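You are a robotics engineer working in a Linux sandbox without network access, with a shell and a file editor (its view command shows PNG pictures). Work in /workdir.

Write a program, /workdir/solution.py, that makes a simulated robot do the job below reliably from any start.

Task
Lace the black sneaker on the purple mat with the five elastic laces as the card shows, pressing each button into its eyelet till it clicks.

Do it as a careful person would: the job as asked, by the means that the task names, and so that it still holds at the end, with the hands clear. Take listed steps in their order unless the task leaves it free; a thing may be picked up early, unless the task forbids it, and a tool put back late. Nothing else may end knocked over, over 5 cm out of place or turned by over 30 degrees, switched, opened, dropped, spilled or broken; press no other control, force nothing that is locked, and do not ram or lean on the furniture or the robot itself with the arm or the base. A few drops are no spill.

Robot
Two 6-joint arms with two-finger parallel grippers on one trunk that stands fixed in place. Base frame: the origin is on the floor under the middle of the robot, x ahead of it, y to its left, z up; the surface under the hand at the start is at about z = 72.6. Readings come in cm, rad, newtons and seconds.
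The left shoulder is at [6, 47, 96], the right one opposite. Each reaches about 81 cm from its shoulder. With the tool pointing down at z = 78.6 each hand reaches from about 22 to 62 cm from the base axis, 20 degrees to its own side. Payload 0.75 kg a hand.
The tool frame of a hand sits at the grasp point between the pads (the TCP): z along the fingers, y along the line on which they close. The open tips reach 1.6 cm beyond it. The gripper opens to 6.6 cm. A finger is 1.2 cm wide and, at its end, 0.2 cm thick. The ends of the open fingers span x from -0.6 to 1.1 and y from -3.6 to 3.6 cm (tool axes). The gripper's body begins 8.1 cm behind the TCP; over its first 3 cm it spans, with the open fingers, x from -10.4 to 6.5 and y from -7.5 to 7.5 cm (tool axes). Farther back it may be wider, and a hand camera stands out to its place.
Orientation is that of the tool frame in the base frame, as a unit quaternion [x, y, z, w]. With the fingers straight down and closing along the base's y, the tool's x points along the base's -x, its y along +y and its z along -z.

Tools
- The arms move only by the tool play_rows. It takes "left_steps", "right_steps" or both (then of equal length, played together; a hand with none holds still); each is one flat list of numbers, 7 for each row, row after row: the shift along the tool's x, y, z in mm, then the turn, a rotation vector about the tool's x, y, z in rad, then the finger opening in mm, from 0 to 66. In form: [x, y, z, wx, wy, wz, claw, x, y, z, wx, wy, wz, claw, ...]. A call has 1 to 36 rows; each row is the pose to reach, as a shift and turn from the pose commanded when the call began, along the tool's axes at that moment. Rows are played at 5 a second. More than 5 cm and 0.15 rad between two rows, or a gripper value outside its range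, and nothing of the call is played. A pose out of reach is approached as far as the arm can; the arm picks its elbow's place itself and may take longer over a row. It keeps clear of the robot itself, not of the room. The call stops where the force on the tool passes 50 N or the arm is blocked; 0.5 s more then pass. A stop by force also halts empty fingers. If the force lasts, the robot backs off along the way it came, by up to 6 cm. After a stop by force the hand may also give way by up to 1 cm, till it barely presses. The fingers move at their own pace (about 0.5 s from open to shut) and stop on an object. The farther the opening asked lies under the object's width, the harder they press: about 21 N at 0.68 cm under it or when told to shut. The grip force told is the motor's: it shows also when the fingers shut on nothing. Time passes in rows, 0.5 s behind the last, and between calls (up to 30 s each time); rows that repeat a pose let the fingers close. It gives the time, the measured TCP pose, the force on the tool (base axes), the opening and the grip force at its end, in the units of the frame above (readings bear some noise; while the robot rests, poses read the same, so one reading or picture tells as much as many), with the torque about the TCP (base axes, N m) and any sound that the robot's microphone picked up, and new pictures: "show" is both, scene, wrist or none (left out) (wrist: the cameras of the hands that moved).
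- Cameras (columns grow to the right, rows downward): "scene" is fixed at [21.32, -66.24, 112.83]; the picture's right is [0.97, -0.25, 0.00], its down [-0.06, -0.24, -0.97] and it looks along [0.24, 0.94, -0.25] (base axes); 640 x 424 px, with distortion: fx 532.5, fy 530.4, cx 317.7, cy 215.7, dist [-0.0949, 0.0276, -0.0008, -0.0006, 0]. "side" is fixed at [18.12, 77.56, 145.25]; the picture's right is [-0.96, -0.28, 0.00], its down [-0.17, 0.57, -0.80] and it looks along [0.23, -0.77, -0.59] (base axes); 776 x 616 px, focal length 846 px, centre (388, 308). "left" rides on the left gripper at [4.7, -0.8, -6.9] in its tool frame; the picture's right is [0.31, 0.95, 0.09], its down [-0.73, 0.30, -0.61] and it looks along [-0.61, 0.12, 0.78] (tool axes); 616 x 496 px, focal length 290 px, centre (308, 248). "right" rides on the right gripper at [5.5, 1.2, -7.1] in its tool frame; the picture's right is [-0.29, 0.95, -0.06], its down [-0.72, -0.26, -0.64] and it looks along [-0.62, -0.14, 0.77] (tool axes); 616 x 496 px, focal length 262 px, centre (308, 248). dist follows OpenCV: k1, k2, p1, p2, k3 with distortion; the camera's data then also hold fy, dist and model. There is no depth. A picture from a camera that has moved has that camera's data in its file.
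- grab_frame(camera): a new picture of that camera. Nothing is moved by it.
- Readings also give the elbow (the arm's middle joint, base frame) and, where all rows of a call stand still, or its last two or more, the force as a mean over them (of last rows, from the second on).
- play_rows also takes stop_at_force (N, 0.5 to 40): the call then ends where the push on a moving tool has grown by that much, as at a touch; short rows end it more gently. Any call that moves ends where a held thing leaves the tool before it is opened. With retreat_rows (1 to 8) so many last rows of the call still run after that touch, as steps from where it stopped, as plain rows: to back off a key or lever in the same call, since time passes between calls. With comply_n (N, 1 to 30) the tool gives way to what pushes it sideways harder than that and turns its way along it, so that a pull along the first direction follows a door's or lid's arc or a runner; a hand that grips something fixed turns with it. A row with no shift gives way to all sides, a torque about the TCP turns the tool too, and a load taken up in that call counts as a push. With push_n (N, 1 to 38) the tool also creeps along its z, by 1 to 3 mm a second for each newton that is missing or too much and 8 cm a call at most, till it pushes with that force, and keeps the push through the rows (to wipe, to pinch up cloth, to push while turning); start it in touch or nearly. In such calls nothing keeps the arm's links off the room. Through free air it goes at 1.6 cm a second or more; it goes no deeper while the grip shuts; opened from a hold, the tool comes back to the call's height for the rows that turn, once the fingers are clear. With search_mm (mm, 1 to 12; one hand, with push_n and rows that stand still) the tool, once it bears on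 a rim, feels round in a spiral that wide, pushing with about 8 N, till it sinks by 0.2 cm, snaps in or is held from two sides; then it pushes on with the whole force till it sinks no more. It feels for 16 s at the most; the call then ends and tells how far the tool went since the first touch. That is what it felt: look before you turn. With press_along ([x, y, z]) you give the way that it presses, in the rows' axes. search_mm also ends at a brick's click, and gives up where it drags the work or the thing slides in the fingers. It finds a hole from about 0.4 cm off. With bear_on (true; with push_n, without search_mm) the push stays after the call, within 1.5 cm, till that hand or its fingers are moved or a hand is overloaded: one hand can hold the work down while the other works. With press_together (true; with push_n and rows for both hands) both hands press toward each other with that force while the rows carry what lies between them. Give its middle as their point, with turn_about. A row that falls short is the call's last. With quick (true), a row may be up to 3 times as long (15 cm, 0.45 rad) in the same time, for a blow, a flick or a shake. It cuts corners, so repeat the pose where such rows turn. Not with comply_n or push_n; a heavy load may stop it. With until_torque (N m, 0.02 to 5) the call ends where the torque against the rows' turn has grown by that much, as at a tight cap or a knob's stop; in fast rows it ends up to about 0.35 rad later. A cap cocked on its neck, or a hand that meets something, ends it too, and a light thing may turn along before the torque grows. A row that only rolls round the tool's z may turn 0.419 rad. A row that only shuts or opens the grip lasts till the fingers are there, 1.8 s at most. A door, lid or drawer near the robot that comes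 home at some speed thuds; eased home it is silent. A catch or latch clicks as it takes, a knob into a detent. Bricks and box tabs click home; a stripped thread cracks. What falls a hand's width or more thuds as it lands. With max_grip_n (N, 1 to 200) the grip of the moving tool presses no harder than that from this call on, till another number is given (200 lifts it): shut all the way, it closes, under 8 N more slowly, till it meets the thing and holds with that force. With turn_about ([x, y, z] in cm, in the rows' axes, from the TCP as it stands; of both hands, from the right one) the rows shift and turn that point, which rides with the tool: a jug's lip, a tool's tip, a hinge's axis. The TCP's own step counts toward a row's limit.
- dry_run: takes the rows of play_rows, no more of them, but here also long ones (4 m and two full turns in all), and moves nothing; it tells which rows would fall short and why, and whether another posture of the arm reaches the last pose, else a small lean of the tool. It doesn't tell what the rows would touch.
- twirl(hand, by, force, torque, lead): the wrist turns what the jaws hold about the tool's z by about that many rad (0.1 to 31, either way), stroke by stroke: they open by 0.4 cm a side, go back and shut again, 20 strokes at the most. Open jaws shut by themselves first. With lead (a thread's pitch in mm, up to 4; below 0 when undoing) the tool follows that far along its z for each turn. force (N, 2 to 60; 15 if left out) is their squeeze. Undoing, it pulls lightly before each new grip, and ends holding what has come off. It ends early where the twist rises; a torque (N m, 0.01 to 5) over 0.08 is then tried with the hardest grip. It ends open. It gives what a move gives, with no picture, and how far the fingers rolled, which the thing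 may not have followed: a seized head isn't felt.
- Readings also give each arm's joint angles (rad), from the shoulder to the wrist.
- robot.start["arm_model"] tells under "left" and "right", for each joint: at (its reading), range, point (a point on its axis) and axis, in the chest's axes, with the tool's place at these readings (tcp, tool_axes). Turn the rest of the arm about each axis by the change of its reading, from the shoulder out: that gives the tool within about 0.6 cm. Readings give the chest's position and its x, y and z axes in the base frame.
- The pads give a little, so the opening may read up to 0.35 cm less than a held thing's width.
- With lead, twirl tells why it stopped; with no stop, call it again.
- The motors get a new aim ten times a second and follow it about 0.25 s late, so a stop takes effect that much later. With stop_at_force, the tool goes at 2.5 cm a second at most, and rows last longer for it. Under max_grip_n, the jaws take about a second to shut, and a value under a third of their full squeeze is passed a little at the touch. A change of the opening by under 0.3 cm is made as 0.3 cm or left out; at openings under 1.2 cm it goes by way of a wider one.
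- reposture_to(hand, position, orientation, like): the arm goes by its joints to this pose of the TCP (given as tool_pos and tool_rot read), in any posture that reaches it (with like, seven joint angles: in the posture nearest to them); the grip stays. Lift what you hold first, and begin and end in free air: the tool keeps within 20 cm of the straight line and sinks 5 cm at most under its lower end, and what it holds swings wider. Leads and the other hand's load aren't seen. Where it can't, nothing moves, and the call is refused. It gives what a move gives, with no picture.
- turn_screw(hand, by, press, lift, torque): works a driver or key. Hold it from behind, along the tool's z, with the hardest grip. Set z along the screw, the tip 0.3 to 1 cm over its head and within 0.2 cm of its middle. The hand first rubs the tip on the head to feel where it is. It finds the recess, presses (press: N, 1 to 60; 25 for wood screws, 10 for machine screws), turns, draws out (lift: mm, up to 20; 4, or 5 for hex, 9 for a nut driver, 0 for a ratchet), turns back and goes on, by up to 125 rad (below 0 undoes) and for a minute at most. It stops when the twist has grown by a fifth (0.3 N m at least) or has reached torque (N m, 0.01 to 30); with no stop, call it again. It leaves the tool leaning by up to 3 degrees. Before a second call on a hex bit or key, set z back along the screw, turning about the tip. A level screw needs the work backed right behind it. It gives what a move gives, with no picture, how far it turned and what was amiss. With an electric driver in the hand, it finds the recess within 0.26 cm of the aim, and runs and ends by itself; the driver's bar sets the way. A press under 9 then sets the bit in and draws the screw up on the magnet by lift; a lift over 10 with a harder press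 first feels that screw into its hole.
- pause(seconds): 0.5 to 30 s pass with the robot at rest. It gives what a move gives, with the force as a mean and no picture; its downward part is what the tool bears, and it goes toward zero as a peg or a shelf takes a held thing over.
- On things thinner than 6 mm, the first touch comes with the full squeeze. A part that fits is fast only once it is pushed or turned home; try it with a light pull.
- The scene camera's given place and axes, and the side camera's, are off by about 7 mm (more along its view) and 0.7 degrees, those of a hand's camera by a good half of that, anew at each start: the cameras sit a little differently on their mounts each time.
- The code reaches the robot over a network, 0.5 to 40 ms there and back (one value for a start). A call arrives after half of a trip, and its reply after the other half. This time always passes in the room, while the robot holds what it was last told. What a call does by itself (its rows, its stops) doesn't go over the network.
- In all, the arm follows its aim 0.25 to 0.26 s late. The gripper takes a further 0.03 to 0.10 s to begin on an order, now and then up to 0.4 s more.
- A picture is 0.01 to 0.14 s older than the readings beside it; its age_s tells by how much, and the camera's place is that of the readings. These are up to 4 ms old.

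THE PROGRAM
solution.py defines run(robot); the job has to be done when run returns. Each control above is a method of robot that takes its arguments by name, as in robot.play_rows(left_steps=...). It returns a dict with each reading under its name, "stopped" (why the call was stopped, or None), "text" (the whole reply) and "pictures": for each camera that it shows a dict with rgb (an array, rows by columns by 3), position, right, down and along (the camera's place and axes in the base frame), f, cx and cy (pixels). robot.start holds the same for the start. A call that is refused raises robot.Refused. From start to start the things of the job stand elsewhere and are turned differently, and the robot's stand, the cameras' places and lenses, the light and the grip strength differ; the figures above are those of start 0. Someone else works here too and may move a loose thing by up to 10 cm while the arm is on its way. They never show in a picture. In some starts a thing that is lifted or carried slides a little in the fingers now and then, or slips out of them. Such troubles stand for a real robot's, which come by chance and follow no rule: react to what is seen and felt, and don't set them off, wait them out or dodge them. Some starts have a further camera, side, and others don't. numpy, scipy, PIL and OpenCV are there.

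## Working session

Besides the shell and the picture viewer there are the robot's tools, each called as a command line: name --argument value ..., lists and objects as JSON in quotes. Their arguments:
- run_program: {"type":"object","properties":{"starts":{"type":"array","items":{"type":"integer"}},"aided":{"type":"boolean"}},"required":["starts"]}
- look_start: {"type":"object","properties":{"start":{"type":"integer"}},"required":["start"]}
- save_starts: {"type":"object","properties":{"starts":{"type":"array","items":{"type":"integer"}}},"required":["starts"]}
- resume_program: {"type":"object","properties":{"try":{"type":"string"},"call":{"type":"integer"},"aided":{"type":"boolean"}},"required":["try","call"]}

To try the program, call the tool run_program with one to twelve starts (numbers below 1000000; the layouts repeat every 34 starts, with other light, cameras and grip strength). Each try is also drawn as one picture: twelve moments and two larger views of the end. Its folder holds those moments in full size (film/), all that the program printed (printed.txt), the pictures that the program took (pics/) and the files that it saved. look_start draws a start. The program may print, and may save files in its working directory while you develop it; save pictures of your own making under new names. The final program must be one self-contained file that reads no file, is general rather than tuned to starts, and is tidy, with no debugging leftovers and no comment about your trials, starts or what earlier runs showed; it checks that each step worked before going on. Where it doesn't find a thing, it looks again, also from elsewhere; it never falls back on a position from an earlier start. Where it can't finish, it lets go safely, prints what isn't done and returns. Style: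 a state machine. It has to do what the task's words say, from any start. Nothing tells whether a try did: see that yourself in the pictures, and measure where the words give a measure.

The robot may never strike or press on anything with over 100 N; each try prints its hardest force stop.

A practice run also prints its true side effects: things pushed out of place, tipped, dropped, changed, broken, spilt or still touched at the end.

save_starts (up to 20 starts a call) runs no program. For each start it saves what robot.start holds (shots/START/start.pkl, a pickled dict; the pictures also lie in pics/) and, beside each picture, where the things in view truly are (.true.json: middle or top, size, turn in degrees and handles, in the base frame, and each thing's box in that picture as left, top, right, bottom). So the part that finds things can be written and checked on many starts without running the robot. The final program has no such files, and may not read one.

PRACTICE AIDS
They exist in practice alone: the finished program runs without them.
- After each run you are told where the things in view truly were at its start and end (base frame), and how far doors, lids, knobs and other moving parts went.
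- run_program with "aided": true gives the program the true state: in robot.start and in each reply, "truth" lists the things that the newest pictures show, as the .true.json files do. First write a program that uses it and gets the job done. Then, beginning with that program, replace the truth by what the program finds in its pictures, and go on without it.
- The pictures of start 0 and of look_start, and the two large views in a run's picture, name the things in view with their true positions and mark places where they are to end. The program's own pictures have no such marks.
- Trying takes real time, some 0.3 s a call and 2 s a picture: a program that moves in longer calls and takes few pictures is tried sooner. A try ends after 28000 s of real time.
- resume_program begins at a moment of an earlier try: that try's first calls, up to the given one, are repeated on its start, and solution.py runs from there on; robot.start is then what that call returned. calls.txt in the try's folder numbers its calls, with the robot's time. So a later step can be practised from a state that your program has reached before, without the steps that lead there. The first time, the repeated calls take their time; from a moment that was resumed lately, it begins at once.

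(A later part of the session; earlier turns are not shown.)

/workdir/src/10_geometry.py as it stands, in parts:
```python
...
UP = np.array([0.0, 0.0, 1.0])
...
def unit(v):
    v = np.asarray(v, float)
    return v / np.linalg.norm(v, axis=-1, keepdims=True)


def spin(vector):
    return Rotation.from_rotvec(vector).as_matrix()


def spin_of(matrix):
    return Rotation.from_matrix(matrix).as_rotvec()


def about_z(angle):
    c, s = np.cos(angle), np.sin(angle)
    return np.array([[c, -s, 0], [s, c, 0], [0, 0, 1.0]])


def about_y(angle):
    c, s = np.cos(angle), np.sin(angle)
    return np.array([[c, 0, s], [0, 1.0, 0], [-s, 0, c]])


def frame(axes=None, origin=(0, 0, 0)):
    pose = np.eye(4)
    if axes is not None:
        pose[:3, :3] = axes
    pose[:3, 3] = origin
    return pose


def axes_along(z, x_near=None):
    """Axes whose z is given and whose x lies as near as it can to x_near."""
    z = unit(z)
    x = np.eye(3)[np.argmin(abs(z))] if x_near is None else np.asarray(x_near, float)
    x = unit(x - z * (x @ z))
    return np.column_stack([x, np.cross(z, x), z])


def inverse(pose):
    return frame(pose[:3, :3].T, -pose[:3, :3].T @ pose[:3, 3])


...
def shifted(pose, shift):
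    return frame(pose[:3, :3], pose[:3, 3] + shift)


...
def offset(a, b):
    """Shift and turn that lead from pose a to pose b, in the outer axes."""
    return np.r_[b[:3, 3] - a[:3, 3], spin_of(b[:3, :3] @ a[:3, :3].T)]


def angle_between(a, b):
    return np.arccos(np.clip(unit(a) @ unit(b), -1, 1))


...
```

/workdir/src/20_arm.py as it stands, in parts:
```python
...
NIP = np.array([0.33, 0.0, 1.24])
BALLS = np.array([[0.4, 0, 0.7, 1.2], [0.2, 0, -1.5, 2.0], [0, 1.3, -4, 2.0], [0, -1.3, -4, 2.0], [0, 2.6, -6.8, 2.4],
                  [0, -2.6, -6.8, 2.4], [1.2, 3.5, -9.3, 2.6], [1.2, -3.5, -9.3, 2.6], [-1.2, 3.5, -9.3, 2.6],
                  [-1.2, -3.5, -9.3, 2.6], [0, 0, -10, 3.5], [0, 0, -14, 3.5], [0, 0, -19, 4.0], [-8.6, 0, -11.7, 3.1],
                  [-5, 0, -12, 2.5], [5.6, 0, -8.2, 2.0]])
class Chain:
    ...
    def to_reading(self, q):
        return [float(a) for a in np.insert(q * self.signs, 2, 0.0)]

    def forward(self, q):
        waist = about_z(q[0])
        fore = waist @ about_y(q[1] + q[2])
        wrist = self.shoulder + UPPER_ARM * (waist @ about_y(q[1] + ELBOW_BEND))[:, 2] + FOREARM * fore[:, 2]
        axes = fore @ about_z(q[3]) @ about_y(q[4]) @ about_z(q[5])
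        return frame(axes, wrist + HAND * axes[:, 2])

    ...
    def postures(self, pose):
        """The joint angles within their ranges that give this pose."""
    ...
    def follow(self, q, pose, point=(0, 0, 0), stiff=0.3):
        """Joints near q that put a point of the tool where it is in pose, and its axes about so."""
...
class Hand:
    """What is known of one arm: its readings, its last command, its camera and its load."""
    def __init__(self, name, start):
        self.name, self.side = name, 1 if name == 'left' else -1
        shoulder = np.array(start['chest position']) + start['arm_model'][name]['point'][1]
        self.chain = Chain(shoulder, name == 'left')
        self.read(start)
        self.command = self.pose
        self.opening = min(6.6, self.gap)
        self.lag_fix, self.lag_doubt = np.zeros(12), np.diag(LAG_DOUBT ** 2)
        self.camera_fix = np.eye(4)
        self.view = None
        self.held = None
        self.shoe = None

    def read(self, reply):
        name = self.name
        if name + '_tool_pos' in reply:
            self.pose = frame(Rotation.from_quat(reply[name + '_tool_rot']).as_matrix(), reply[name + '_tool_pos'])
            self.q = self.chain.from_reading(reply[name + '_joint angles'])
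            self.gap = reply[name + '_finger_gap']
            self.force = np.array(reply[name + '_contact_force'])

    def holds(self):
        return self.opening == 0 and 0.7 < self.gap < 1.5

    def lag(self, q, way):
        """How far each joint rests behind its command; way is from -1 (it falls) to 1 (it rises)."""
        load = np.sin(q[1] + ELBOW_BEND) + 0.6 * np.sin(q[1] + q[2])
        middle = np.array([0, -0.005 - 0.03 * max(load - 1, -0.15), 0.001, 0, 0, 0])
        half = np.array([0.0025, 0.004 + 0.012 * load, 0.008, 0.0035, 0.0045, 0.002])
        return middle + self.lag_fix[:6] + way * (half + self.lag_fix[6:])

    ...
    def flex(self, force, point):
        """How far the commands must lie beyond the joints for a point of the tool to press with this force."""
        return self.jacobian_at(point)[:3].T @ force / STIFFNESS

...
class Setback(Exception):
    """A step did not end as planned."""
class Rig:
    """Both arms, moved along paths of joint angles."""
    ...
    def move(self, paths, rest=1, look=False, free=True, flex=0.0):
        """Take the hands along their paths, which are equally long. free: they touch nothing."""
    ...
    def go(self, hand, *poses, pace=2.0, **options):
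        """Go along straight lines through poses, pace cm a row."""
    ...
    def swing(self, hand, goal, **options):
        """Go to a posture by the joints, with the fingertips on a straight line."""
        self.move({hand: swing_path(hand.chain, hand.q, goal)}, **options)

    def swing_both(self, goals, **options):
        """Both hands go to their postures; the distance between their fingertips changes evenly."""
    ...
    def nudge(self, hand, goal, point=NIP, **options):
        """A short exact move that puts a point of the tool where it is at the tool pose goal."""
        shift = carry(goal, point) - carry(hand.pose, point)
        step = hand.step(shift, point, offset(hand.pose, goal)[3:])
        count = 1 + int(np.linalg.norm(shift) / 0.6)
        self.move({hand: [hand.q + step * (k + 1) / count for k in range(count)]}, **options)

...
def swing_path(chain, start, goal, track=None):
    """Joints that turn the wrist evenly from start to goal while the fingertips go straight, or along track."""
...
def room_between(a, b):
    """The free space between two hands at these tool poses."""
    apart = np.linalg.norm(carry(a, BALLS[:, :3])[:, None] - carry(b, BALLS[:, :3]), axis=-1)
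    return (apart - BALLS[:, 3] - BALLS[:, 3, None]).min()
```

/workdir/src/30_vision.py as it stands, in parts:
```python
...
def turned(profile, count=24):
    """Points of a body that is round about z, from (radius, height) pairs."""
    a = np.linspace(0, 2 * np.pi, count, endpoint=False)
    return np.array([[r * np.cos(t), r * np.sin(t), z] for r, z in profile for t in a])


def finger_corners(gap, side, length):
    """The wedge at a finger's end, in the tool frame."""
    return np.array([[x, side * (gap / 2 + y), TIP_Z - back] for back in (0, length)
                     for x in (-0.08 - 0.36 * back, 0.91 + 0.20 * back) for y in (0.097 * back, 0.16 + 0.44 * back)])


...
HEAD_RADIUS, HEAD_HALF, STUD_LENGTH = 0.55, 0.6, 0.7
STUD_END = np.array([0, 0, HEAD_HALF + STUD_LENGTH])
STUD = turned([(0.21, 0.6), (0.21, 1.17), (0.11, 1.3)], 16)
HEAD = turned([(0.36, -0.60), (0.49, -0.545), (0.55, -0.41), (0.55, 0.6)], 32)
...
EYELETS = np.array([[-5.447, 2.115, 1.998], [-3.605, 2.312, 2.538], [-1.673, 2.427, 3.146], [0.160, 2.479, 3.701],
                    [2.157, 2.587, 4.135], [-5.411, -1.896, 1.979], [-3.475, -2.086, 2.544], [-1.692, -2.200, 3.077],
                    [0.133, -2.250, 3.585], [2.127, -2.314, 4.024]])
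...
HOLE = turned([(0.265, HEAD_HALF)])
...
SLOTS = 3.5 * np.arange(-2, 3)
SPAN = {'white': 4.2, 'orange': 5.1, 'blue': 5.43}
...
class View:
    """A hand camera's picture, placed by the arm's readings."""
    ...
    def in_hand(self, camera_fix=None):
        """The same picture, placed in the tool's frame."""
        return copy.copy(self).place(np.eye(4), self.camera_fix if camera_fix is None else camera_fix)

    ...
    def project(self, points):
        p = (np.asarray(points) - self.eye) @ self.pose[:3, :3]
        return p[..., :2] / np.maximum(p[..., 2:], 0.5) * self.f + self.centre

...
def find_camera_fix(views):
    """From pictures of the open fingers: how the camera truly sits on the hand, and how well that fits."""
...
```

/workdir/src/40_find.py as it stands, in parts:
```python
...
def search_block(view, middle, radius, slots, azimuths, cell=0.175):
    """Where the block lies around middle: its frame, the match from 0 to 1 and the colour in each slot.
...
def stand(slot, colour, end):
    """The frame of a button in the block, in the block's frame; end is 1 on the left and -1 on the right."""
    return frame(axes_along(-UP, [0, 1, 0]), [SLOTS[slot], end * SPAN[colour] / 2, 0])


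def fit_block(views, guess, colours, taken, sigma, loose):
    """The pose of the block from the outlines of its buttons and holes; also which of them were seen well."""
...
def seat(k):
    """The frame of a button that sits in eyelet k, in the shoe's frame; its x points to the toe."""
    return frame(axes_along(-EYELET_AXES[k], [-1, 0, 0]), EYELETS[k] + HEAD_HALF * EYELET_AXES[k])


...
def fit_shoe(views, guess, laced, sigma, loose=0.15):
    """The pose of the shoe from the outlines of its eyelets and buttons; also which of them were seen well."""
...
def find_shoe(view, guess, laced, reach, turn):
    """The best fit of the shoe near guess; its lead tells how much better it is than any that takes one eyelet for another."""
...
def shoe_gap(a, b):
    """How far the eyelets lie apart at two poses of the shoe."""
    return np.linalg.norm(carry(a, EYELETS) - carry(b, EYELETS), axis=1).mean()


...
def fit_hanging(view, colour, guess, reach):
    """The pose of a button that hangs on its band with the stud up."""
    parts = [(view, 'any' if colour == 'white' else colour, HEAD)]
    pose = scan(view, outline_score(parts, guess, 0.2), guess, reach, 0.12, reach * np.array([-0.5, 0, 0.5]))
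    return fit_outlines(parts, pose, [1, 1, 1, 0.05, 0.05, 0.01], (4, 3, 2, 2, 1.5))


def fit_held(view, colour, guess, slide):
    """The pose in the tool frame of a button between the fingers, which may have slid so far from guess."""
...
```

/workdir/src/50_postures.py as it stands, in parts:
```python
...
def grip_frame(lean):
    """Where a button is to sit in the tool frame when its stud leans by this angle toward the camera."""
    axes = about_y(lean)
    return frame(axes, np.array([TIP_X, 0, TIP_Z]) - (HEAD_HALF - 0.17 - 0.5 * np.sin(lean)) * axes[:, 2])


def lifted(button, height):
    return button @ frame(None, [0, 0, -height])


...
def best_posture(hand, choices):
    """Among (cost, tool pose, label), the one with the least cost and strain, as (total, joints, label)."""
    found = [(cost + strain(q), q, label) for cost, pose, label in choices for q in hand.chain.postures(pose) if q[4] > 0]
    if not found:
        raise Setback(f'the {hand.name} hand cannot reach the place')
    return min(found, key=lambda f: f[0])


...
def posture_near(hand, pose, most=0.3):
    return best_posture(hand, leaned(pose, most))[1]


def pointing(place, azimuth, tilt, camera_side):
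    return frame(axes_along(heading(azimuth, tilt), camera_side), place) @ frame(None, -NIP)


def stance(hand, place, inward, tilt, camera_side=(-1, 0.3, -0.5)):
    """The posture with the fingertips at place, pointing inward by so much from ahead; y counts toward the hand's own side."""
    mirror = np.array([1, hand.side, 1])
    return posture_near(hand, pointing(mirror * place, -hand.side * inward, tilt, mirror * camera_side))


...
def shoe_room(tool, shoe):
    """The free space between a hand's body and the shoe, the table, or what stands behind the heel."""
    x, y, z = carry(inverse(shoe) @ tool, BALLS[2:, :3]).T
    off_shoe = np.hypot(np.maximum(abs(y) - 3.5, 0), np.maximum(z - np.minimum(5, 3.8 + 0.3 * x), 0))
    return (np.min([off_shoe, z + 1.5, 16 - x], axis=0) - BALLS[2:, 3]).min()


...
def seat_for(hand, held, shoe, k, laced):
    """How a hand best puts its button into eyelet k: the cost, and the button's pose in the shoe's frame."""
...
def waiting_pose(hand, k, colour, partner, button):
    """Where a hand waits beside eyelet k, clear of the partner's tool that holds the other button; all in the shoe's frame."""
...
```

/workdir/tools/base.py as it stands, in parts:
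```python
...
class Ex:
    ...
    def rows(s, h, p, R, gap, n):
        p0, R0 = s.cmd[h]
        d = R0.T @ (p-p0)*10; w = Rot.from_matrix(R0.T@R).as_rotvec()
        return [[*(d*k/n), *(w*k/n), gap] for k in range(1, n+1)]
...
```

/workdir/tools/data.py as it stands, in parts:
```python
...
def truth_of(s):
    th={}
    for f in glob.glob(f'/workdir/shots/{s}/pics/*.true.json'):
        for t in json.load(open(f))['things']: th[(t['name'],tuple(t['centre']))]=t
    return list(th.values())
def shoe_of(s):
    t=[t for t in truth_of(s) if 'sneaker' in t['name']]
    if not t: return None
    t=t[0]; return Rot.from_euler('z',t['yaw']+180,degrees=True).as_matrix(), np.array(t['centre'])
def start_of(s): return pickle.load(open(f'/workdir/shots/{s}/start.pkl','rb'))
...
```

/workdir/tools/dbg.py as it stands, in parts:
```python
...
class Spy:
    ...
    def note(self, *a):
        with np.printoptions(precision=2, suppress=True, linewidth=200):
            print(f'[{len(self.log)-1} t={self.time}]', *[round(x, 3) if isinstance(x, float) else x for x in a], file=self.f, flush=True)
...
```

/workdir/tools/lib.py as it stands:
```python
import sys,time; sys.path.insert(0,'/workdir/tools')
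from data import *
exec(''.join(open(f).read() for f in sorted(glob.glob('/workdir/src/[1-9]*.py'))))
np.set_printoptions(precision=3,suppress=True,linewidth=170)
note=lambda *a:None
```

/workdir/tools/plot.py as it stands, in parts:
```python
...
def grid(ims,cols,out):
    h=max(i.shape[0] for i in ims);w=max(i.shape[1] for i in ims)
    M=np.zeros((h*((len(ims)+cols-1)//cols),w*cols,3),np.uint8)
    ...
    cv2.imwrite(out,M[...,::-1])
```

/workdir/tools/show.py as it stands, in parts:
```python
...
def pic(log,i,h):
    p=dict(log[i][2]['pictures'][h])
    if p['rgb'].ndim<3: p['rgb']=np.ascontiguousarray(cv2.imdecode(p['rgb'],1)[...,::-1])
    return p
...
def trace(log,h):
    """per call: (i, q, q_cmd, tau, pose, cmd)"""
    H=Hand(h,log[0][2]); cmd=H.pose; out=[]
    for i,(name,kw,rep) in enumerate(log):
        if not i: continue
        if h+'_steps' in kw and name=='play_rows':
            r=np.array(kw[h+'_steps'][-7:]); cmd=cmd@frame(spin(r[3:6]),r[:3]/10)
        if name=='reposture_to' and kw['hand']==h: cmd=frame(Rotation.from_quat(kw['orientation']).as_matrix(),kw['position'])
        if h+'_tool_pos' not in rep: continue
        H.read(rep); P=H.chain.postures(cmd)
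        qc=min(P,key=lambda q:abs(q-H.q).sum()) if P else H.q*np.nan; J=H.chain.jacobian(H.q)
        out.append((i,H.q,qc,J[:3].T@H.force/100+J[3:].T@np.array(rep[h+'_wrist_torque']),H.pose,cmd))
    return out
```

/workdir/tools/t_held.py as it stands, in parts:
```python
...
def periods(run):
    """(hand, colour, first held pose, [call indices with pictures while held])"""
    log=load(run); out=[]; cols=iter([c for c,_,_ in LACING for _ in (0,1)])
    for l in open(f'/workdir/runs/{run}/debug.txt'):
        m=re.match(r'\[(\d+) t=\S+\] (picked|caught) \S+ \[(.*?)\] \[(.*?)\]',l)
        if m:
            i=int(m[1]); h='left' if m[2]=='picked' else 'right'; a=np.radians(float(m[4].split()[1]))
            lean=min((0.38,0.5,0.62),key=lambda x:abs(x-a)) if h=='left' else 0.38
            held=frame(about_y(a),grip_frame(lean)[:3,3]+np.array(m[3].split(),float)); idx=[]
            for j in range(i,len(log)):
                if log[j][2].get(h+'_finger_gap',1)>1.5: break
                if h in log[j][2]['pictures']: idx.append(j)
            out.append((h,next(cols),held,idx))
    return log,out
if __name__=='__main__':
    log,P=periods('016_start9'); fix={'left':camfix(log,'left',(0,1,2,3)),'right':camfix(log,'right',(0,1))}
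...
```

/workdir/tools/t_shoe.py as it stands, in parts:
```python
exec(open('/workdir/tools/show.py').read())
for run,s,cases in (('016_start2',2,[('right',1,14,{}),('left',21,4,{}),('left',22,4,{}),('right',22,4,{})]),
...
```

```bash
cd /workdir; cat >> src/50_postures.py <<'EOF'
def vantage(tools):
    """The shift of the hands from these tool poses that gives their cameras the best sight of the eyelets."""
    around = 1.5 * np.array([[1, 0, 0], [-1, 0, 0], [0, 1, 0], [0, -1, 0]])

    def cost(shift):
        views = {hand: copy.copy(hand.view).place(shifted(tool, shift), hand.camera_fix) for hand, tool in tools.items()}
        hidden = [1 - view.clear(carry(hand.shoe, EYELETS)[:, None] + around).mean() for hand, view in views.items()]
        return sum(hidden) + 0.03 * np.linalg.norm(shift)

    return min(np.array(list(itertools.product((-8, -6, -4, -2, 0), (-2, 0, 2, 4), (4.0, 6.5, 9)))), key=cost)


def likeliest_hole(misses):
    """Where to aim next, beside the hole as it is seen, after the stud has met the rim at these places."""
    ticks = np.arange(-0.6, 0.61, 0.05)
    places = np.array(list(itertools.product(ticks, ticks)))

    def enters(spots):
        return 0.9 / (1 + np.exp((np.linalg.norm(places - spots[:, None], axis=-1) - 0.17) / 0.04))

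    belief = (1 + np.sum((places / [0.2, 0.16]) ** 2, axis=1)) ** -2.5
    belief *= np.prod(1 - enters(np.reshape(misses, (-1, 2))), axis=0)
    return places[np.argmax(enters(places) @ belief)]


EOF
cat > src/60_job.py <<'EOF'
# ---------------------------------------------------------------- the job

# The card's pattern as (colour, left eyelet, right eyelet), from the heel down, so that the free eyelets stay in sight.
LACING = [('blue', 4, 8), ('blue', 3, 9), ('orange', 2, 6), ('orange', 1, 7), ('white', 0, 5)]

MEETING = np.array([39.0, 0.0, 113.0])
LEANS = (0.38, 0.5, 0.62)
WIDE = 6.6
MOST_SETBACKS = 20


class Job:
    """The state machine. Each state is a method that returns the next one."""

    def __init__(self, robot):
        self.rig = Rig(robot)
        self.left, self.right = self.rig.hands
        self.block, self.colours, self.taken = None, None, []
        self.laced = {}
        self.colour, self.eyelet = None, {}
        self.hand, self.seat = None, None

    def run(self):
        state, setbacks = self.calibrate, 0
        while state:
            note('STATE', state.__name__)
            try:
                state = state()
            except (Setback, self.rig.robot.Refused) as setback:
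                print(f'{state.__name__}: {setback}')
                note('SETBACK', setback)
                setbacks += 1
                state = self.recover if setbacks < MOST_SETBACKS else self.give_up if setbacks < MOST_SETBACKS + 3 else None

    # -- states

    def calibrate(self):
        """Find how each camera sits on its hand, from the open fingers in front of light ground."""
        rig, left, right = self.rig, self.left, self.right
        views = {hand: [hand.view] for hand in rig.hands}
        rig.swing_both({left: lookout(left, [40, 20, 99]), right: lookout(right, [41, 16, 98])}, look=True)
        for hand in rig.hands:
            for place in ([36, 30, 98], [38, 48, 92], [42, 34, 88], None):
                views[hand].append(hand.view)
                hand.camera_fix, support = find_camera_fix(views[hand])
                note('camera', hand.name, carry(inverse(hand.camera_fix), NIP) - NIP, support)
                if support > 0.8 or place is None:
                    break
                rig.swing(hand, stance(hand, place, 0.5, 0.1), look=True)
        return self.survey

    def survey(self):
        """Find the shoe from above."""
        hand = self.right
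        self.park(self.left)
        for place in ([41, 16, 98], [38, 6, 100], [38, 26, 100], [47, 12, 100]):
            self.rig.swing(hand, lookout(hand, place), look=True)
            fit = find_shoe(hand.view, frame(None, [place[0] + 2, 10 - place[1], 78]), self.laced, 14, 0.7)
            note('shoe', fit.pose[:3, 3], fit.seen, fit.lead)
            if len(fit.seen) >= 6 and fit.lead > 0.8:
                self.left.shoe = hand.shoe = level(fit.pose)
                self.park(hand)
                return self.choose
        raise Setback('the shoe is not in sight')

    def choose(self):
        for colour, a, b in LACING:
            if a not in self.laced or b not in self.laced:
                self.colour, self.eyelet = colour, {self.left: a, self.right: b}
                return self.locate_block if self.block is None else self.pick
        return self.inspect

    def locate_block(self):
        """Find the block from above, and which lace lies in which of its slots."""
        hand = self.left
        for place in ([40, 20, 99], [40, 10, 99], [40, 32, 99], [48, 20, 99]):
            self.rig.swing(hand, lookout(hand, place), look=True)
            middle = np.array([place[0] + 3, place[1] - 10, hand.shoe[2, 3] - 3.3])
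            pose, score, colours = search_block(hand.view, middle, 22, self.slots(), np.arange(-1.5, 1.55, 0.1))
            colours = self.colours or colours
            fit = fit_block([hand.view], pose, colours, self.taken, [1, 1, 1.5, 0.06, 0.06, 0.1], 0.6)
            note('block', score, colours, fit.pose[:3, 3], fit.support)
            if len(fit.seen) >= 6 and sorted(colours) == sorted(colour for colour, _, _ in LACING):
                self.block, self.colours = level(fit.pose), colours
                return self.pick
        raise Setback('the laces are not in sight')

    def pick(self):
        """The left hand takes the lace by its left button and draws it off the block."""
        rig, hand = self.rig, self.left
        slot = next((k for k, c in enumerate(self.colours) if c == self.colour and k not in self.taken), None)
        if slot is None:
            return self.give_up
        button, grip = self.plan_pick(slot)

        def tool(height):
            return self.block @ lifted(button, height) @ inverse(grip)

        hand.opening = WIDE
        rig.swing(hand, posture_near(hand, tool(8)), look=True)
        self.find_block()
        if miss(hand, tool(8)) > 3.5:
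            return self.pick
        hand.opening = 2.6
        rig.go(hand, tool(3), look=True)
        self.track_block(slot, 0.4)
        for height in (1.3, 0.4, 0, 0, 0):
            rig.nudge(hand, tool(height), look=True)
            self.track_block(slot, 0.25)
            note('pick', height, carry(inverse(tool(0)) @ hand.pose, NIP) - NIP)
            if miss(hand, tool(0)) < 0.17:
                break
        if miss(hand, tool(0)) > 0.4:
            raise Setback('the fingers do not get to the button')
        self.grasp(hand, self.block @ button)
        across, up = -2 * button[1, 3] * self.block[:3, 1], self.block[:3, 2]
        self.taken.append(slot)
        rig.go(hand, *[shifted(hand.pose, a * across + b * up) for a, b in ((0, 1.3), (0.3, 2.8), (0.8, 4.2), (0.8, 7))], pace=1.0)
        return self.offer

    def offer(self):
        """The hand that has the lace holds it up, so that its free button hangs in the other hand's reach."""
        giver = self.holders(1)[0]
        place = carry(giver.pose, NIP)
        if place[2] < 95:
            self.rig.swing(giver, stance(giver, [min(place[0], 45), giver.side * place[1] + 3, 95], 1.0, 0.6))
        self.rig.swing(giver, stance(giver, MEETING + 0.92 * SPAN[self.colour] * UP, 1.1, 0.9, -UP))
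        return self.catch

    def catch(self):
        """The free hand takes the hanging button from below."""
        rig, giver = self.rig, self.holders(1)[0]
        taker = rig.other(giver)
        grip = grip_frame(min(LEANS, key=lambda lean: self.lean_cost(taker, lean)))
        button = frame(axes_along(UP, [0.17, taker.side, 0]), carry(giver.pose, NIP) - 0.92 * SPAN[self.colour] * UP)

        def tool(distance):
            return button @ inverse(shifted(grip, distance * np.array([0.3, 0, 0.95])))

        taker.opening = WIDE
        rig.swing(taker, posture_near(taker, tool(5), 0.1), look=True)
        taker.opening, reach = 2.4, 2.5
        for distance in (2.0, 0.7, 0, 0, 0, None):
            fit = fit_hanging(taker.view, self.colour, button, reach)
            note('hang', fit.pose[:3, 3] - button[:3, 3], carry(inverse(taker.pose), fit.pose[:3, 3]) - grip[:3, 3], fit.support)
            if fit.support[0] < 0.55:
                raise Setback('the hanging button is not in sight')
            button, reach = frame(button[:3, :3], fit.pose[:3, 3]), 0.5
            if distance is None or miss(taker, tool(0)) < 0.16:
                break
            rig.nudge(taker, tool(distance), look=True)
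        self.grasp(taker, button)
        rig.swing_both({giver: stance(giver, [38, 1.3, 112], 1.1, 0.7), taker: stance(taker, [39, 1.7, 109.3], 2.0, 1.5)})
        rig.swing_both({hand: stance(hand, [37, 2.2, 103], 1.35, 0.7) for hand in rig.hands})
        return self.carry

    def carry(self):
        """Both hands look at the shoe, then bring the left button over its eyelet."""
        rig, left, right = self.rig, *self.holders(2)
        retreats = [[-3, 0, 5], [-2, 6, 8], [-2, -6, 8], [4, 0, 8], [0, 0, 2], [0, 0, 12]]
        retreat = np.zeros(3)
        for _ in range(8):
            tools = self.plan_hover()
            shift = vantage(tools)
            rig.swing_both({hand: posture_near(hand, shifted(tool, shift + retreat), 0.1) for hand, tool in tools.items()}, look=True)
            if all([self.identify_shoe(hand) for hand in rig.hands]):
                if max(miss(hand, shifted(tool, shift)) for hand, tool in self.plan_hover().items()) < 3.5:
                    break
                retreat = np.zeros(3)
            else:
                retreat = retreats[0]
                retreats = retreats[1:] + retreats[:1]
        else:
            raise Setback('the eyelets are not in sight')
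        tools = {hand: inverse(hand.shoe) @ tool for hand, tool in self.plan_hover().items()}
        for part in (0.4, 0):
            rig.swing_both({hand: posture_near(hand, shifted(hand.shoe @ tool, part * shift), 0.05) for hand, tool in tools.items()}, look=True)
            for hand in rig.hands:
                self.follow_shoe(hand)
        note('carry', shift, left.q, right.q, room_between(left.pose, right.pose))
        self.hand = left
        return self.press

    def turn_in(self):
        """The hand with the second button turns it over its eyelet."""
        rig, hand = self.rig, self.holders(1)[0]
        self.hand, self.seat = hand, seat_for(hand, hand.held, hand.shoe, self.eyelet[hand], self.laced)[1]
        for part in (0.5, 1):
            path = swing_path(hand.chain, hand.q, posture_near(hand, hand.shoe @ lifted(self.seat, 2.6) @ inverse(hand.held), 0.05))
            rig.move({hand: path[:1 + int(part * len(path))]}, look=True)
            self.follow_shoe(hand)
        return self.press

    def press(self):
        """Set the stud into the eyelet and push till it clicks; where it meets the rim, try beside."""
        misses = []
        while len(misses) < 9:
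            landing, depth = self.set_stud(likeliest_hole(misses))
            if self.push_home(depth, 9 + 2 * len(misses)):
                note('CLICK', self.eyelet[self.hand], len(misses))
                self.laced[self.eyelet[self.hand]] = self.colour
                return self.let_go
            misses.append(landing)
            self.steer([0.3, 0], -1.0, free=False)
        raise Setback('the button does not click')

    def let_go(self):
        rig, hand = self.rig, self.hand
        axis = (hand.shoe @ seat(self.eyelet[hand]))[:3, 2]
        hand.held = None
        rig.move({hand: [hand.q]}, free=False)
        rig.grip(hand, 2.0)
        clear = shifted(hand.pose, -2.5 * axis)
        rig.go(hand, clear, clear @ frame(None, [0, 0, -6]), pace=1.2)
        self.park(hand)
        return self.choose if rig.other(hand).held is None else self.turn_in

    def inspect(self):
        """Look whether all buttons sit in the shoe."""
        hand, seen = self.right, set()
        middle = carry(hand.shoe, EYELETS.mean(axis=0))
        for shift in ([-1, 0, 10], [-5, 3, 9], [-5, -3, 9]):
            hand.opening = WIDE
            self.rig.swing(hand, posture_near(hand, pointing(middle + shift, 0, 0.1, [-1, 0, 0])), look=True)
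            seen |= set(find_shoe(hand.view, hand.shoe, self.laced, 4, 0.2).seen)
            note('inspect', seen)
            if seen >= set(self.laced):
                break
        unseen = sorted(set(self.laced) - seen)
        print('All ten buttons have clicked' + (f'; those in eyelets {unseen} could not be made out.' if unseen else ' and are seen in their eyelets.'))
        return self.finish

    def finish(self):
        for hand in self.rig.hands:
            self.park(hand)

    def recover(self):
        """Get clear, and go on from what the hands hold."""
        rig = self.rig
        for hand in rig.hands:
            if hand.held is None or not hand.holds():
                hand.held = None
                rig.grip(hand, max(hand.opening, 2.0))
                self.withdraw(hand)
        holders = [hand for hand in rig.hands if hand.held is not None]
        seated = [k for k in self.eyelet.values() if k in self.laced]
        for hand in holders:
            rig.go(hand, shifted(hand.pose, UP))
        if self.left.shoe is None:
            return self.survey
        if len(holders) == 2:
            return self.carry
        if holders:
            return self.turn_in if seated else self.offer
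        if len(self.laced) == 2 * len(self.taken):
            self.block = None
            return self.choose
        return self.give_up

    def give_up(self):
        print('Not done:', ', '.join(f'the {colour} lace from eyelet {a} to {b}' for colour, a, b in LACING if {a, b} - set(self.laced)))
        return None

    # -- moves

    def park(self, hand):
        self.rig.swing(hand, stance(hand, [35, 24, 100], 0.8, 0.4))

    def withdraw(self, hand):
        back = hand.pose @ frame(None, [0, 0, -5])
        self.rig.go(hand, back, shifted(back, max(0, 90 - back[2, 3]) * UP))
        self.park(hand)

    def holders(self, count):
        """The hands that have a button, which must be so many."""
        hands = [hand for hand in self.rig.hands if hand.held is not None and hand.holds()]
        if len(hands) != count:
            raise Setback('a button has left the fingers')
        return hands

    def grasp(self, hand, button):
        """Shut the fingers on the button at this pose."""
        self.rig.grip(hand, 0.0, look=True)
        if not hand.holds():
            raise Setback('the fingers have missed the button')
        hand.held = hand.grasped = squared(inverse(hand.pose) @ button)
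        hand.sightings = []
        note('grasped', hand.name, hand.gap, hand.held[:3, 3], np.degrees(spin_of(hand.held[:3, :3])))
        self.track_held(hand)

    def steer(self, side, depth, **options):
        """Put the stud's end so far beside the middle of the eyelet and so deep under its rim, and look where it has got."""
        hand = self.hand
        shift = (hand.shoe @ seat(self.eyelet[hand]))[:3, :3] @ np.r_[side, depth - STUD_LENGTH]
        self.rig.nudge(hand, shifted(hand.shoe @ self.seat @ inverse(hand.held), shift), carry(hand.held, STUD_END), look=True, **options)
        if depth < -0.2:
            self.track_held(hand)
        return self.sight_stud()

    def set_stud(self, aim):
        """Lower the stud along the line of sight, on which it meets the hole at whatever distance that lies.

        Gives where the stud's end is seen on the eyelet's face, and its depth.
        """
        hand = self.hand
        eye = carry(inverse(hand.shoe @ self.seat), carry(hand.shoe @ self.seat @ inverse(hand.held) @ inverse(hand.pose), hand.view.eye))
        eye = carry(inverse(seat(self.eyelet[hand])) @ self.seat, eye) - STUD_END
        slope = 0.85 * eye[:2] / eye[2]
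        self.steer(aim - 0.45 * slope, -0.7)
        for _ in range(3):
            tip = self.steer(aim - 0.3 * slope, -0.3)
            note('aim', aim, tip[:2] - tip[2] * slope, tip)
            if np.linalg.norm(tip[:2] - tip[2] * slope - aim) < 0.15:
                break
        for step in range(4):
            tip = self.steer(aim + np.clip(tip[2] + 0.15, -0.35, 0.25) * slope, tip[2] + 0.25, free=False)
            landing = tip[:2] - min(tip[2], 0.25) * slope
            note('touch', landing, tip, hand.force)
            if tip[2] > 0.2 or step and np.linalg.norm(landing - aim) < 0.12:
                break
        return landing, tip[2]

    def push_home(self, depth, patience):
        """Push ever harder till the button clicks. From the force patience on, give up where the stud stays on the rim."""
        rig, hand = self.rig, self.hand
        axis, point = (hand.shoe @ seat(self.eyelet[hand]))[:3, 2], carry(hand.held, STUD_END)
        clicks, depths = rig.clicks, [depth]
        for force in range(5, 34, 4):
            rig.move({hand: [hand.q + hand.step(0.25 * axis, point)]}, look=True, free=False, flex=hand.flex(force * unit(axis - UP), point))
            tip = self.sight_stud()
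            note(f'push{force}', tip, hand.force)
            if rig.clicks > clicks:
                return True
            depths.append(tip[2])
            if np.linalg.norm(tip[:2]) > 0.65 or tip[2] > STUD_LENGTH + 0.45:
                break
            if force >= min(patience, 17) and tip[2] < 0.38 and tip[2] - depths[-3] < 0.13:
                break
        return False

    # -- plans

    def lean_cost(self, hand, lean):
        """How ill a button that leans so in the fingers suits the hand's eyelet."""
        try:
            return seat_for(hand, grip_frame(lean), hand.shoe, self.eyelet[hand], self.laced)[0] + ((lean - LEANS[0]) / 0.15) ** 2
        except Setback:
            return 100 - lean

    def plan_pick(self, slot):
        """The button's pose in the block's frame, turned as the hand best takes it, and its pose in the fingers."""
        hand, choices = self.left, []
        for lean in LEANS:
            grip, later = grip_frame(lean), self.lean_cost(hand, lean)
            for yaw in np.arange(0, 2 * np.pi, 0.2):
                button = stand(slot, self.colour, 1) @ frame(about_z(yaw))
                tool = self.block @ lifted(button, 1.5) @ inverse(grip)
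                away = angle_between((self.block @ button)[:2, 0], (hand.chain.shoulder - tool[:3, 3])[:2])
                choices.append((later + away ** 2 + (self.block @ button)[0, 0], tool, (button, grip)))
        return best_posture(hand, choices)[2]

    def plan_hover(self):
        """The tool poses with the left button over its eyelet and the right one waiting beside."""
        left, right = self.rig.hands
        self.seat = seat_for(left, left.held, left.shoe, self.eyelet[left], self.laced)[1]
        wait = waiting_pose(right, self.eyelet[right], self.colour, self.seat @ inverse(left.held), self.seat)
        return {left: left.shoe @ lifted(self.seat, 2.2) @ inverse(left.held), right: right.shoe @ wait}

    # -- looks

    def slots(self):
        if self.colours is None:
            return [list(SPAN)] * len(SLOTS)
        return [[None if k in self.taken else colour] for k, colour in enumerate(self.colours)]

    def find_block(self):
        view = self.left.view
        pose = search_block(view, self.block[:3, 3], 5, self.slots(), azimuth_of(self.block) + np.arange(-0.2, 0.21, 0.1))[0]
        fits = [fit_block([view], guess, self.colours, self.taken, [1, 1, 1.5, 0.06, 0.06, 0.1], 0.6) for guess in (pose, self.block)]
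        fit = max(fits, key=lambda f: f.support.sum())
        note('find block', fit.pose[:3, 3] - self.block[:3, 3], np.degrees(spin_of(fit.pose[:3, :3])), fit.support)
        if len(fit.seen) < 4:
            raise Setback('the block is not where it was')
        self.block = fit.pose

    def track_block(self, slot, loose):
        fit = fit_block([self.left.view], self.block, self.colours, self.taken, [loose + 0.05] * 3 + [0.015, 0.015, 0.02], loose)
        note('  block', fit.pose[:3, 3] - self.block[:3, 3], fit.support)
        if (slot, 1) not in fit.seen and len(fit.seen) < 3:
            raise Setback('the button is not where it was')
        self.block = fit.pose

    def screened(self, hand):
        """The hand's picture, told what hides the shoe in it: its own button and the other hand."""
        other = self.rig.other(hand)
        middles = carry(inverse(hand.pose) @ other.pose, BALLS[:, :3])
        hand.view.screens = list(zip(middles, 0.8 * BALLS[:, 3]))
        if hand.held is not None:
            hand.view.screens += [(carry(hand.held, [0, 0, z]), radius) for z, radius in ((0, 0.82), (1.1, 0.27))]
        return hand.view

    def identify_shoe(self, hand):
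        """Whether the hand's picture shows beyond doubt which eyelet is which."""
        self.track_held(hand)
        for reach, turn in ((4, 0.2), (13, 0.6)):
            fit = find_shoe(self.screened(hand), level(hand.shoe), self.laced, reach, turn)
            note('identify', hand.name, reach, offset(hand.shoe, fit.pose), fit.seen, fit.missed, fit.score, fit.lead)
            if len(fit.seen) >= 4 and fit.score > 1.2 and fit.lead > 0.9:
                other = self.rig.other(hand)
                hand.shoe = fit.pose
                if shoe_gap(hand.shoe, other.shoe) > 4:
                    other.shoe = hand.shoe
                return True
        return False

    def follow_shoe(self, hand):
        """Find the shoe again after a move of some centimetres."""
        self.track_held(hand)
        fit = find_shoe(self.screened(hand), hand.shoe, self.laced, 1.4, 0)
        note('follow', hand.name, offset(hand.shoe @ seat(self.eyelet[hand]), fit.pose @ seat(self.eyelet[hand])), fit.seen, fit.missed, fit.score, fit.lead)
        if not fit.seen or len(fit.missed) > len(fit.seen):
            raise Setback('the shoe is not where it was')
        hand.shoe = fit.pose

    def sight_stud(self):
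        """Where the stud's end is: beside the middle of its eyelet, and how deep under the rim."""
        hand = self.hand
        k = self.eyelet[hand]
        fit = fit_shoe([self.screened(hand)], hand.shoe, self.laced, [0.2] * 3 + [0.015] * 3, 0.2)
        note('  shoe', hand.name, offset(hand.shoe @ seat(k), fit.pose @ seat(k)), fit.seen, fit.missed)
        if not hand.holds():
            raise Setback('the button has left the fingers')
        if fit.seen:
            hand.shoe = fit.pose
        elif k in fit.missed:
            raise Setback('the eyelet is not where it was')
        return carry(inverse(hand.shoe @ seat(k)) @ hand.pose @ hand.held, STUD_END) - [0, 0, HEAD_HALF]

    def track_held(self, hand):
        """Follow the button in the fingers by the median of its last sightings."""
        fit = fit_held(hand.view, self.colour, hand.grasped, 0.4)
        note('  held', hand.name, hand.gap, fit.pose[:3, 3], np.degrees(spin_of(fit.pose[:3, :3]))[1], carry(fit.pose, STUD_END), fit.support)
        if fit.support[0] > 0.5:
            hand.sightings = hand.sightings[-4:] + [fit.pose]
            hand.held = sorted(hand.sightings, key=lambda pose: carry(pose, STUD_END) @ [0.93, 0, 0.37])[len(hand.sightings) // 2]
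            if np.linalg.norm(carry(hand.held, STUD_END) - carry(hand.grasped, STUD_END)) > 0.25:
                hand.grasped = hand.held


def lookout(hand, place):
    """A posture from which the hand's camera looks down and inward."""
    return stance(hand, place, 1.57, 0.15, [0, 1, 0])


def miss(hand, tool):
    return np.linalg.norm(carry(tool, NIP) - carry(hand.pose, NIP))


def azimuth_of(pose):
    return np.arctan2(pose[1, 0], pose[0, 0])


def level(pose):
    return frame(about_z(azimuth_of(pose)), pose[:3, 3])


def squared(held):
    """The pose that a button takes when the pads shut on it."""
    return frame(about_y(np.arctan2(held[0, 2], held[2, 2])), held[:3, 3] * [1, 0, 1])


def run(robot):
    Job(robot).run()
EOF
python3 - <<'EOF'
p='/workdir/src/60_job.py'; s=open(p).read()
s=s.replace('''        eye = carry(inverse(hand.shoe @ self.seat), carry(hand.shoe @ self.seat @ inverse(hand.held) @ inverse(hand.pose), hand.view.eye))
        eye = carry(inverse(seat(self.eyelet[hand])) @ self.seat, eye) - STUD_END
''','''        eye = carry(inverse(seat(self.eyelet[hand])) @ self.seat @ inverse(hand.held), hand.view.in_hand().eye) - STUD_END
''')
open(p,'w').write(s)
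p='/workdir/src/20_arm.py'; s=open(p).read()
s=s.replace("        self.held = None\n","        self.held, self.grasped, self.sightings = None, None, []\n")
open(p,'w').write(s)
EOF
python3 -c "import pyflakes" ; python3 -c "import pylint"; python3 -c "import mujoco"; cat runs/016_start9/printed.txt | head; head -5 runs/016_start9/calls.txt | cut -c1-300
```

```text
1 4.1 s play_rows
2 7.1 s play_rows
3 9.9 s play_rows
4 15.3 s play_rows
5 19.4 s play_rowsTraceback (most recent call last):
  File "<string>", line 1, in <module>
    import pyflakes
ModuleNotFoundError: No module named 'pyflakes'
Traceback (most recent call last):
  File "<string>", line 1, in <module>
    import pylint
ModuleNotFoundError: No module named 'pylint'
```

```bash
cd /workdir; cat > tools/mock.py <<'EOF'
"""A crude kinematic stand-in for the robot, to smoke-test the program offline: mock.py start [start ...] [name=value ...]"""
exec(open('/workdir/tools/show.py').read())
RGB={'blue':(40,110,200),'orange':(240,120,35),'white':(235,235,235)}
class Mock:
    class Refused(Exception): pass
    def __init__(s,n,events={}):
        st=s.st=start_of(n); s.H={h:Hand(h,st) for h in ('left','right')}; s.n=0; s.events=events; s.time=0
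        s.V={h:View(st['pictures'][h],s.H[h]) for h in s.H}
        s.S=frame(*(shoe_of(n) or (about_z(0.02),[42.7,-4.1,77.1])))
        B=np.array([t['centre'] for t in truth_of(n) if 'button' in t['name']]); W=[t['centre'] for t in truth_of(n) if 'white' in t['name']]
        if len(B)>=8 and W:
            d=np.linalg.svd(B-B.mean(0))[2][0]; d*=np.sign(d[0]); s.B=frame(about_z(np.arctan2(d[1],d[0])),[*np.mean(W,0)[:2],s.S[2,3]-3.4])
        else: s.B=frame(None,s.S[:3,3]+[3,18,-3.4])
        s.cols=['orange','blue','white','orange','blue']; s.btn={(k,e):('block',stand(k,c,e)) for k,c in enumerate(s.cols) for e in (1,-1)}
        s.room=s.sroom=99; s.stretch=0; s.heard=None; s.rng=np.random.default_rng(n)
        s.start={**st,**s.reply(s.H)}
    def where(s,b):
        kind,p=s.btn[b]
        if kind=='hang':
            o=s.where((b[0],-b[1])); return frame(axes_along(UP),o[:3,3]-0.92*SPAN[s.cols[b[0]]]*UP)
        return {'block':s.B,'shoe':s.S,'world':np.eye(4)}.get(kind,None)@p if kind not in s.H else s.H[kind].pose@p
    def draw(s,h):
        v=copy.copy(s.V[h]).place(s.H[h].pose,np.eye(4)); im=np.full((496,616,3),185,np.uint8)
        def poly(P,c):
            P=P[v.depth(P)>1]
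            if len(P)>2: cv2.fillConvexPoly(im,np.round(cv2.convexHull(v.project(P).clip(-9e3,9e3).astype(np.float32))*16).astype(np.int32),c,cv2.LINE_8,4)
        box=lambda x,y,z:np.array(list(itertools.product(np.linspace(-x,x,7),(-y,y),z)))
        poly(carry(s.S,box(16,9,[-5])),(110,60,170)); poly(carry(s.B,box(9.3,4.3,[-0.6,-2])),(235,185,125)); poly(carry(s.S,np.r_[box(14,4.5,[-5]),box(8,3,[1.5]),box(4,3.2,[4])+[3,0,0]]),(35,35,35))
        items=[]
        for k in range(10):
            T=s.S@seat(k); items.append((T[:3,3]+T[:3,2]*0.9,[(carry(T,turned([(0.47,0.6),(0.47,1.1)])),(190,190,190))]+([(carry(T,HOLE),(30,30,30))] if (v.eye-T[:3,3])@T[:3,2]<0 else [])))
        for b in s.btn:
            poly(carry(s.B@stand(b[0],s.cols[b[0]],b[1]),HOLE),(50,35,20))
        for b in s.btn:
            T=s.where(b); c=RGB[s.cols[b[0]]]; items.append((T[:3,3],([] if s.btn[b][0] in('block','shoe') else [(carry(T,STUD),(110,110,110))])+[(carry(T,HEAD),c)]))
            if b[1]==1:
                a,e=carry(T,[0,0,0.4]),carry(s.where((b[0],-1)),[0,0,0.4]); poly(carry(frame(axes_along(e-a),a),turned([(0.28,0.6),(0.28,np.linalg.norm(e-a)-0.6)])),c)
        for H in s.H.values():
            for side in (1,-1): items.append((carry(H.pose,[0.4,side*(H.gap/2+0.3),1.6]),[(carry(H.pose,finger_corners(1.1 if 0.7<H.gap<1.1 else H.gap,side,7)),(25,25,25))]))
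        for _,ps in sorted(items,key=lambda i:-np.linalg.norm(i[0]-v.eye)):
            for P,c in ps: poly(P,c)
        im=cv2.GaussianBlur(im,(0,0),0.6)
        return dict(rgb=im,f=v.f,cx=v.centre[0],cy=v.centre[1],position=v.eye,right=v.pose[:3,0],down=v.pose[:3,1],along=v.pose[:3,2])
    def reply(s,show=(),stopped=None):
        r={'stopped':stopped,'heard':s.heard,'time_s':round(s.time,1),'pictures':{h:s.draw(h) for h in show}}; s.heard=None; s.last=r['pictures'] or getattr(s,'last',None)
        for h,H in s.H.items(): r.update({h+'_tool_pos':H.pose[:3,3],h+'_tool_rot':Rotation.from_matrix(H.pose[:3,:3]).as_quat(),h+'_joint angles':H.chain.to_reading(H.q),h+'_finger_gap':H.gap,h+'_contact_force':[0,0,0]})
        return r
    def grab_frame(s,camera): s.n+=1; return s.reply([camera])
    def pause(s,seconds): s.n+=1; s.time+=seconds; return s.reply()
    def drop(s,h):
        for b,(kind,p) in s.btn.items():
            if kind==h:
                o=(b[0],-b[1]); T=s.where(b); L=0.9*SPAN[s.cols[b[0]]]; a=s.rng.uniform(0,6.28); d=np.array([np.cos(a),np.sin(a),0])
                if s.btn[o][0] in s.H: s.btn[b]=('hang',None)
                elif s.btn[o][0]=='shoe': s.btn[b]=('shoe',frame(axes_along(d),[s.btn[o][1][0,3]-1.5,0,s.btn[o][1][2,3]-0.8]))
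                else:
                    c=np.array([*T[:2,3],s.S[2,3]-4.6]); s.btn[b]=('world',frame(axes_along(d),c-d*L/2)); s.btn[o]=('world',frame(axes_along(-d),c+d*L/2)); print('   lace let fall from',round(T[2,3]-c[2],1))
    def play_rows(s,show='none',**kw):
        s.n+=1; rows={h:np.reshape(kw[h+'_steps'],(-1,7)) for h in s.H if h+'_steps' in kw}; base={h:s.H[h].command for h in rows}; count=len(next(iter(rows.values()))); stopped=None
        assert 1<=count<=36; s.time+=0.2*count+0.5
        for i in range(count):
            for h,R in rows.items():
                H=s.H[h]; cmd=base[h]@frame(spin(R[i,3:6]),R[i,:3]/10); g=offset(H.command,cmd); assert np.linalg.norm(g[:3])<5 and np.linalg.norm(g[3:])<0.15 and 0<=R[i,6]<=66
                H.command=cmd; P=H.chain.postures(cmd); q=min(P,key=lambda q:abs(q-H.q).sum()) if P else H.chain.follow(H.q,cmd)
                if abs(q-H.q).max()>0.9: print('   JUMP',s.n,h,H.q,q); q=H.chain.follow(H.q,cmd)
                H.q=np.clip(H.q,q-H.lag(q,1),q-H.lag(q,-1)); H.pose=H.chain.forward(H.q)
                mine=[b for b in s.btn if s.btn[b][0]==h]
                if R[i,6]>11: s.drop(h); H.gap=R[i,6]/10
                elif H.gap>1.1:
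                    b=min(s.btn,key=lambda b:np.linalg.norm(s.where(b)[:3,3]-carry(H.pose,NIP))); T=inverse(H.pose)@s.where(b); H.gap=0.13
                    if np.linalg.norm(T[:3,3]-NIP)<0.8: s.btn[b]=(h,squared(T)); H.gap=0.96; o=(b[0],-b[1]); s.btn[o]=('hang',None) if s.btn[o][0] in ('block','world') else s.btn[o]
                for b in mine:
                    for k in range(10):
                        t=carry(inverse(s.S@seat(k))@s.where(b),STUD_END)-STUD_END
                        if np.hypot(*t[:2])<0.6 and -0.1<t[2]<1.5 and not getattr(s,'pulling',0): s.btn[b]=('shoe',seat(k)); s.heard='snap'; s.sat=getattr(s,'sat',[])+[k]; break
            s.room=min(s.room,room_between(s.H['left'].pose,s.H['right'].pose)); s.sroom=min(s.sroom,*[shoe_room(H.pose,s.S) for H in s.H.values() if abs(carry(inverse(s.S),H.pose[:3,3])[1])<9]or[99])
            s.stretch=max(s.stretch,*[np.linalg.norm(s.where((k,1))[:3,3]-s.where((k,-1))[:3,3])/SPAN[c] for k,c in enumerate(s.cols)])
            e=s.events.get(s.n)
            if e and i==count//2:
                if e in s.H:
                    if any(k==e for k,_ in s.btn.values()): s.drop(e); s.H[e].gap=0.13; stopped='slipped'; break
                else: T=getattr(s,e[0]); T[:3,3]+=eval(e[1:])
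        return s.reply(rows if show=='wrist' else (),stopped)
if __name__=='__main__':
    ev={int(a.split('=')[0]):a.split('=')[1] for a in sys.argv[1:] if '=' in a}
    for n in [int(a) for a in sys.argv[1:] if '=' not in a]:
        m=Mock(n,ev); f=open(f'/tmp/mock{n}.txt','w'); t=time.time()
        def note(*a):
            with np.printoptions(precision=2,suppress=True,linewidth=200): print(f'[{m.n}]',*[round(x,3) if isinstance(x,float) else x for x in a],file=f,flush=True)
        try: run(m)
        finally: grid([p['rgb'] for p in m.last.values()],2,'/workdir/view/m.png')
        print(n,'calls',m.n,'t',round(m.time),'sat',getattr(m,'sat',[]),'room %.1f %.1f stretch %.2f cpu %.0f'%(m.room,m.sroom,m.stretch,time.time()-t))
EOF
timeout 500 python3 tools/mock.py 2 2>&1 | tail -30
```

```text
press: the button does not click
press: the button does not click
press: the button does not click
press: the button does not click
press: the button does not click
press: the button does not click
press: the button does not click
press: the button does not click
press: the button does not click
press: the button does not click
press: the button does not click
press: the button does not click
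press: the button does not click
press: the button does not click
press: the button does not click
press: the button does not click
press: the button does not click
press: the button does not click
press: the button does not click
press: the button does not click
Not done: the blue lace from eyelet 4 to 8, the blue lace from eyelet 3 to 9, the orange lace from eyelet 2 to 6, the orange lace from eyelet 1 to 7, the white lace from eyelet 0 to 5
2 calls 1206 t 1271 sat [4] room 2.5 1.7 stretch 1.94 cpu 113
```

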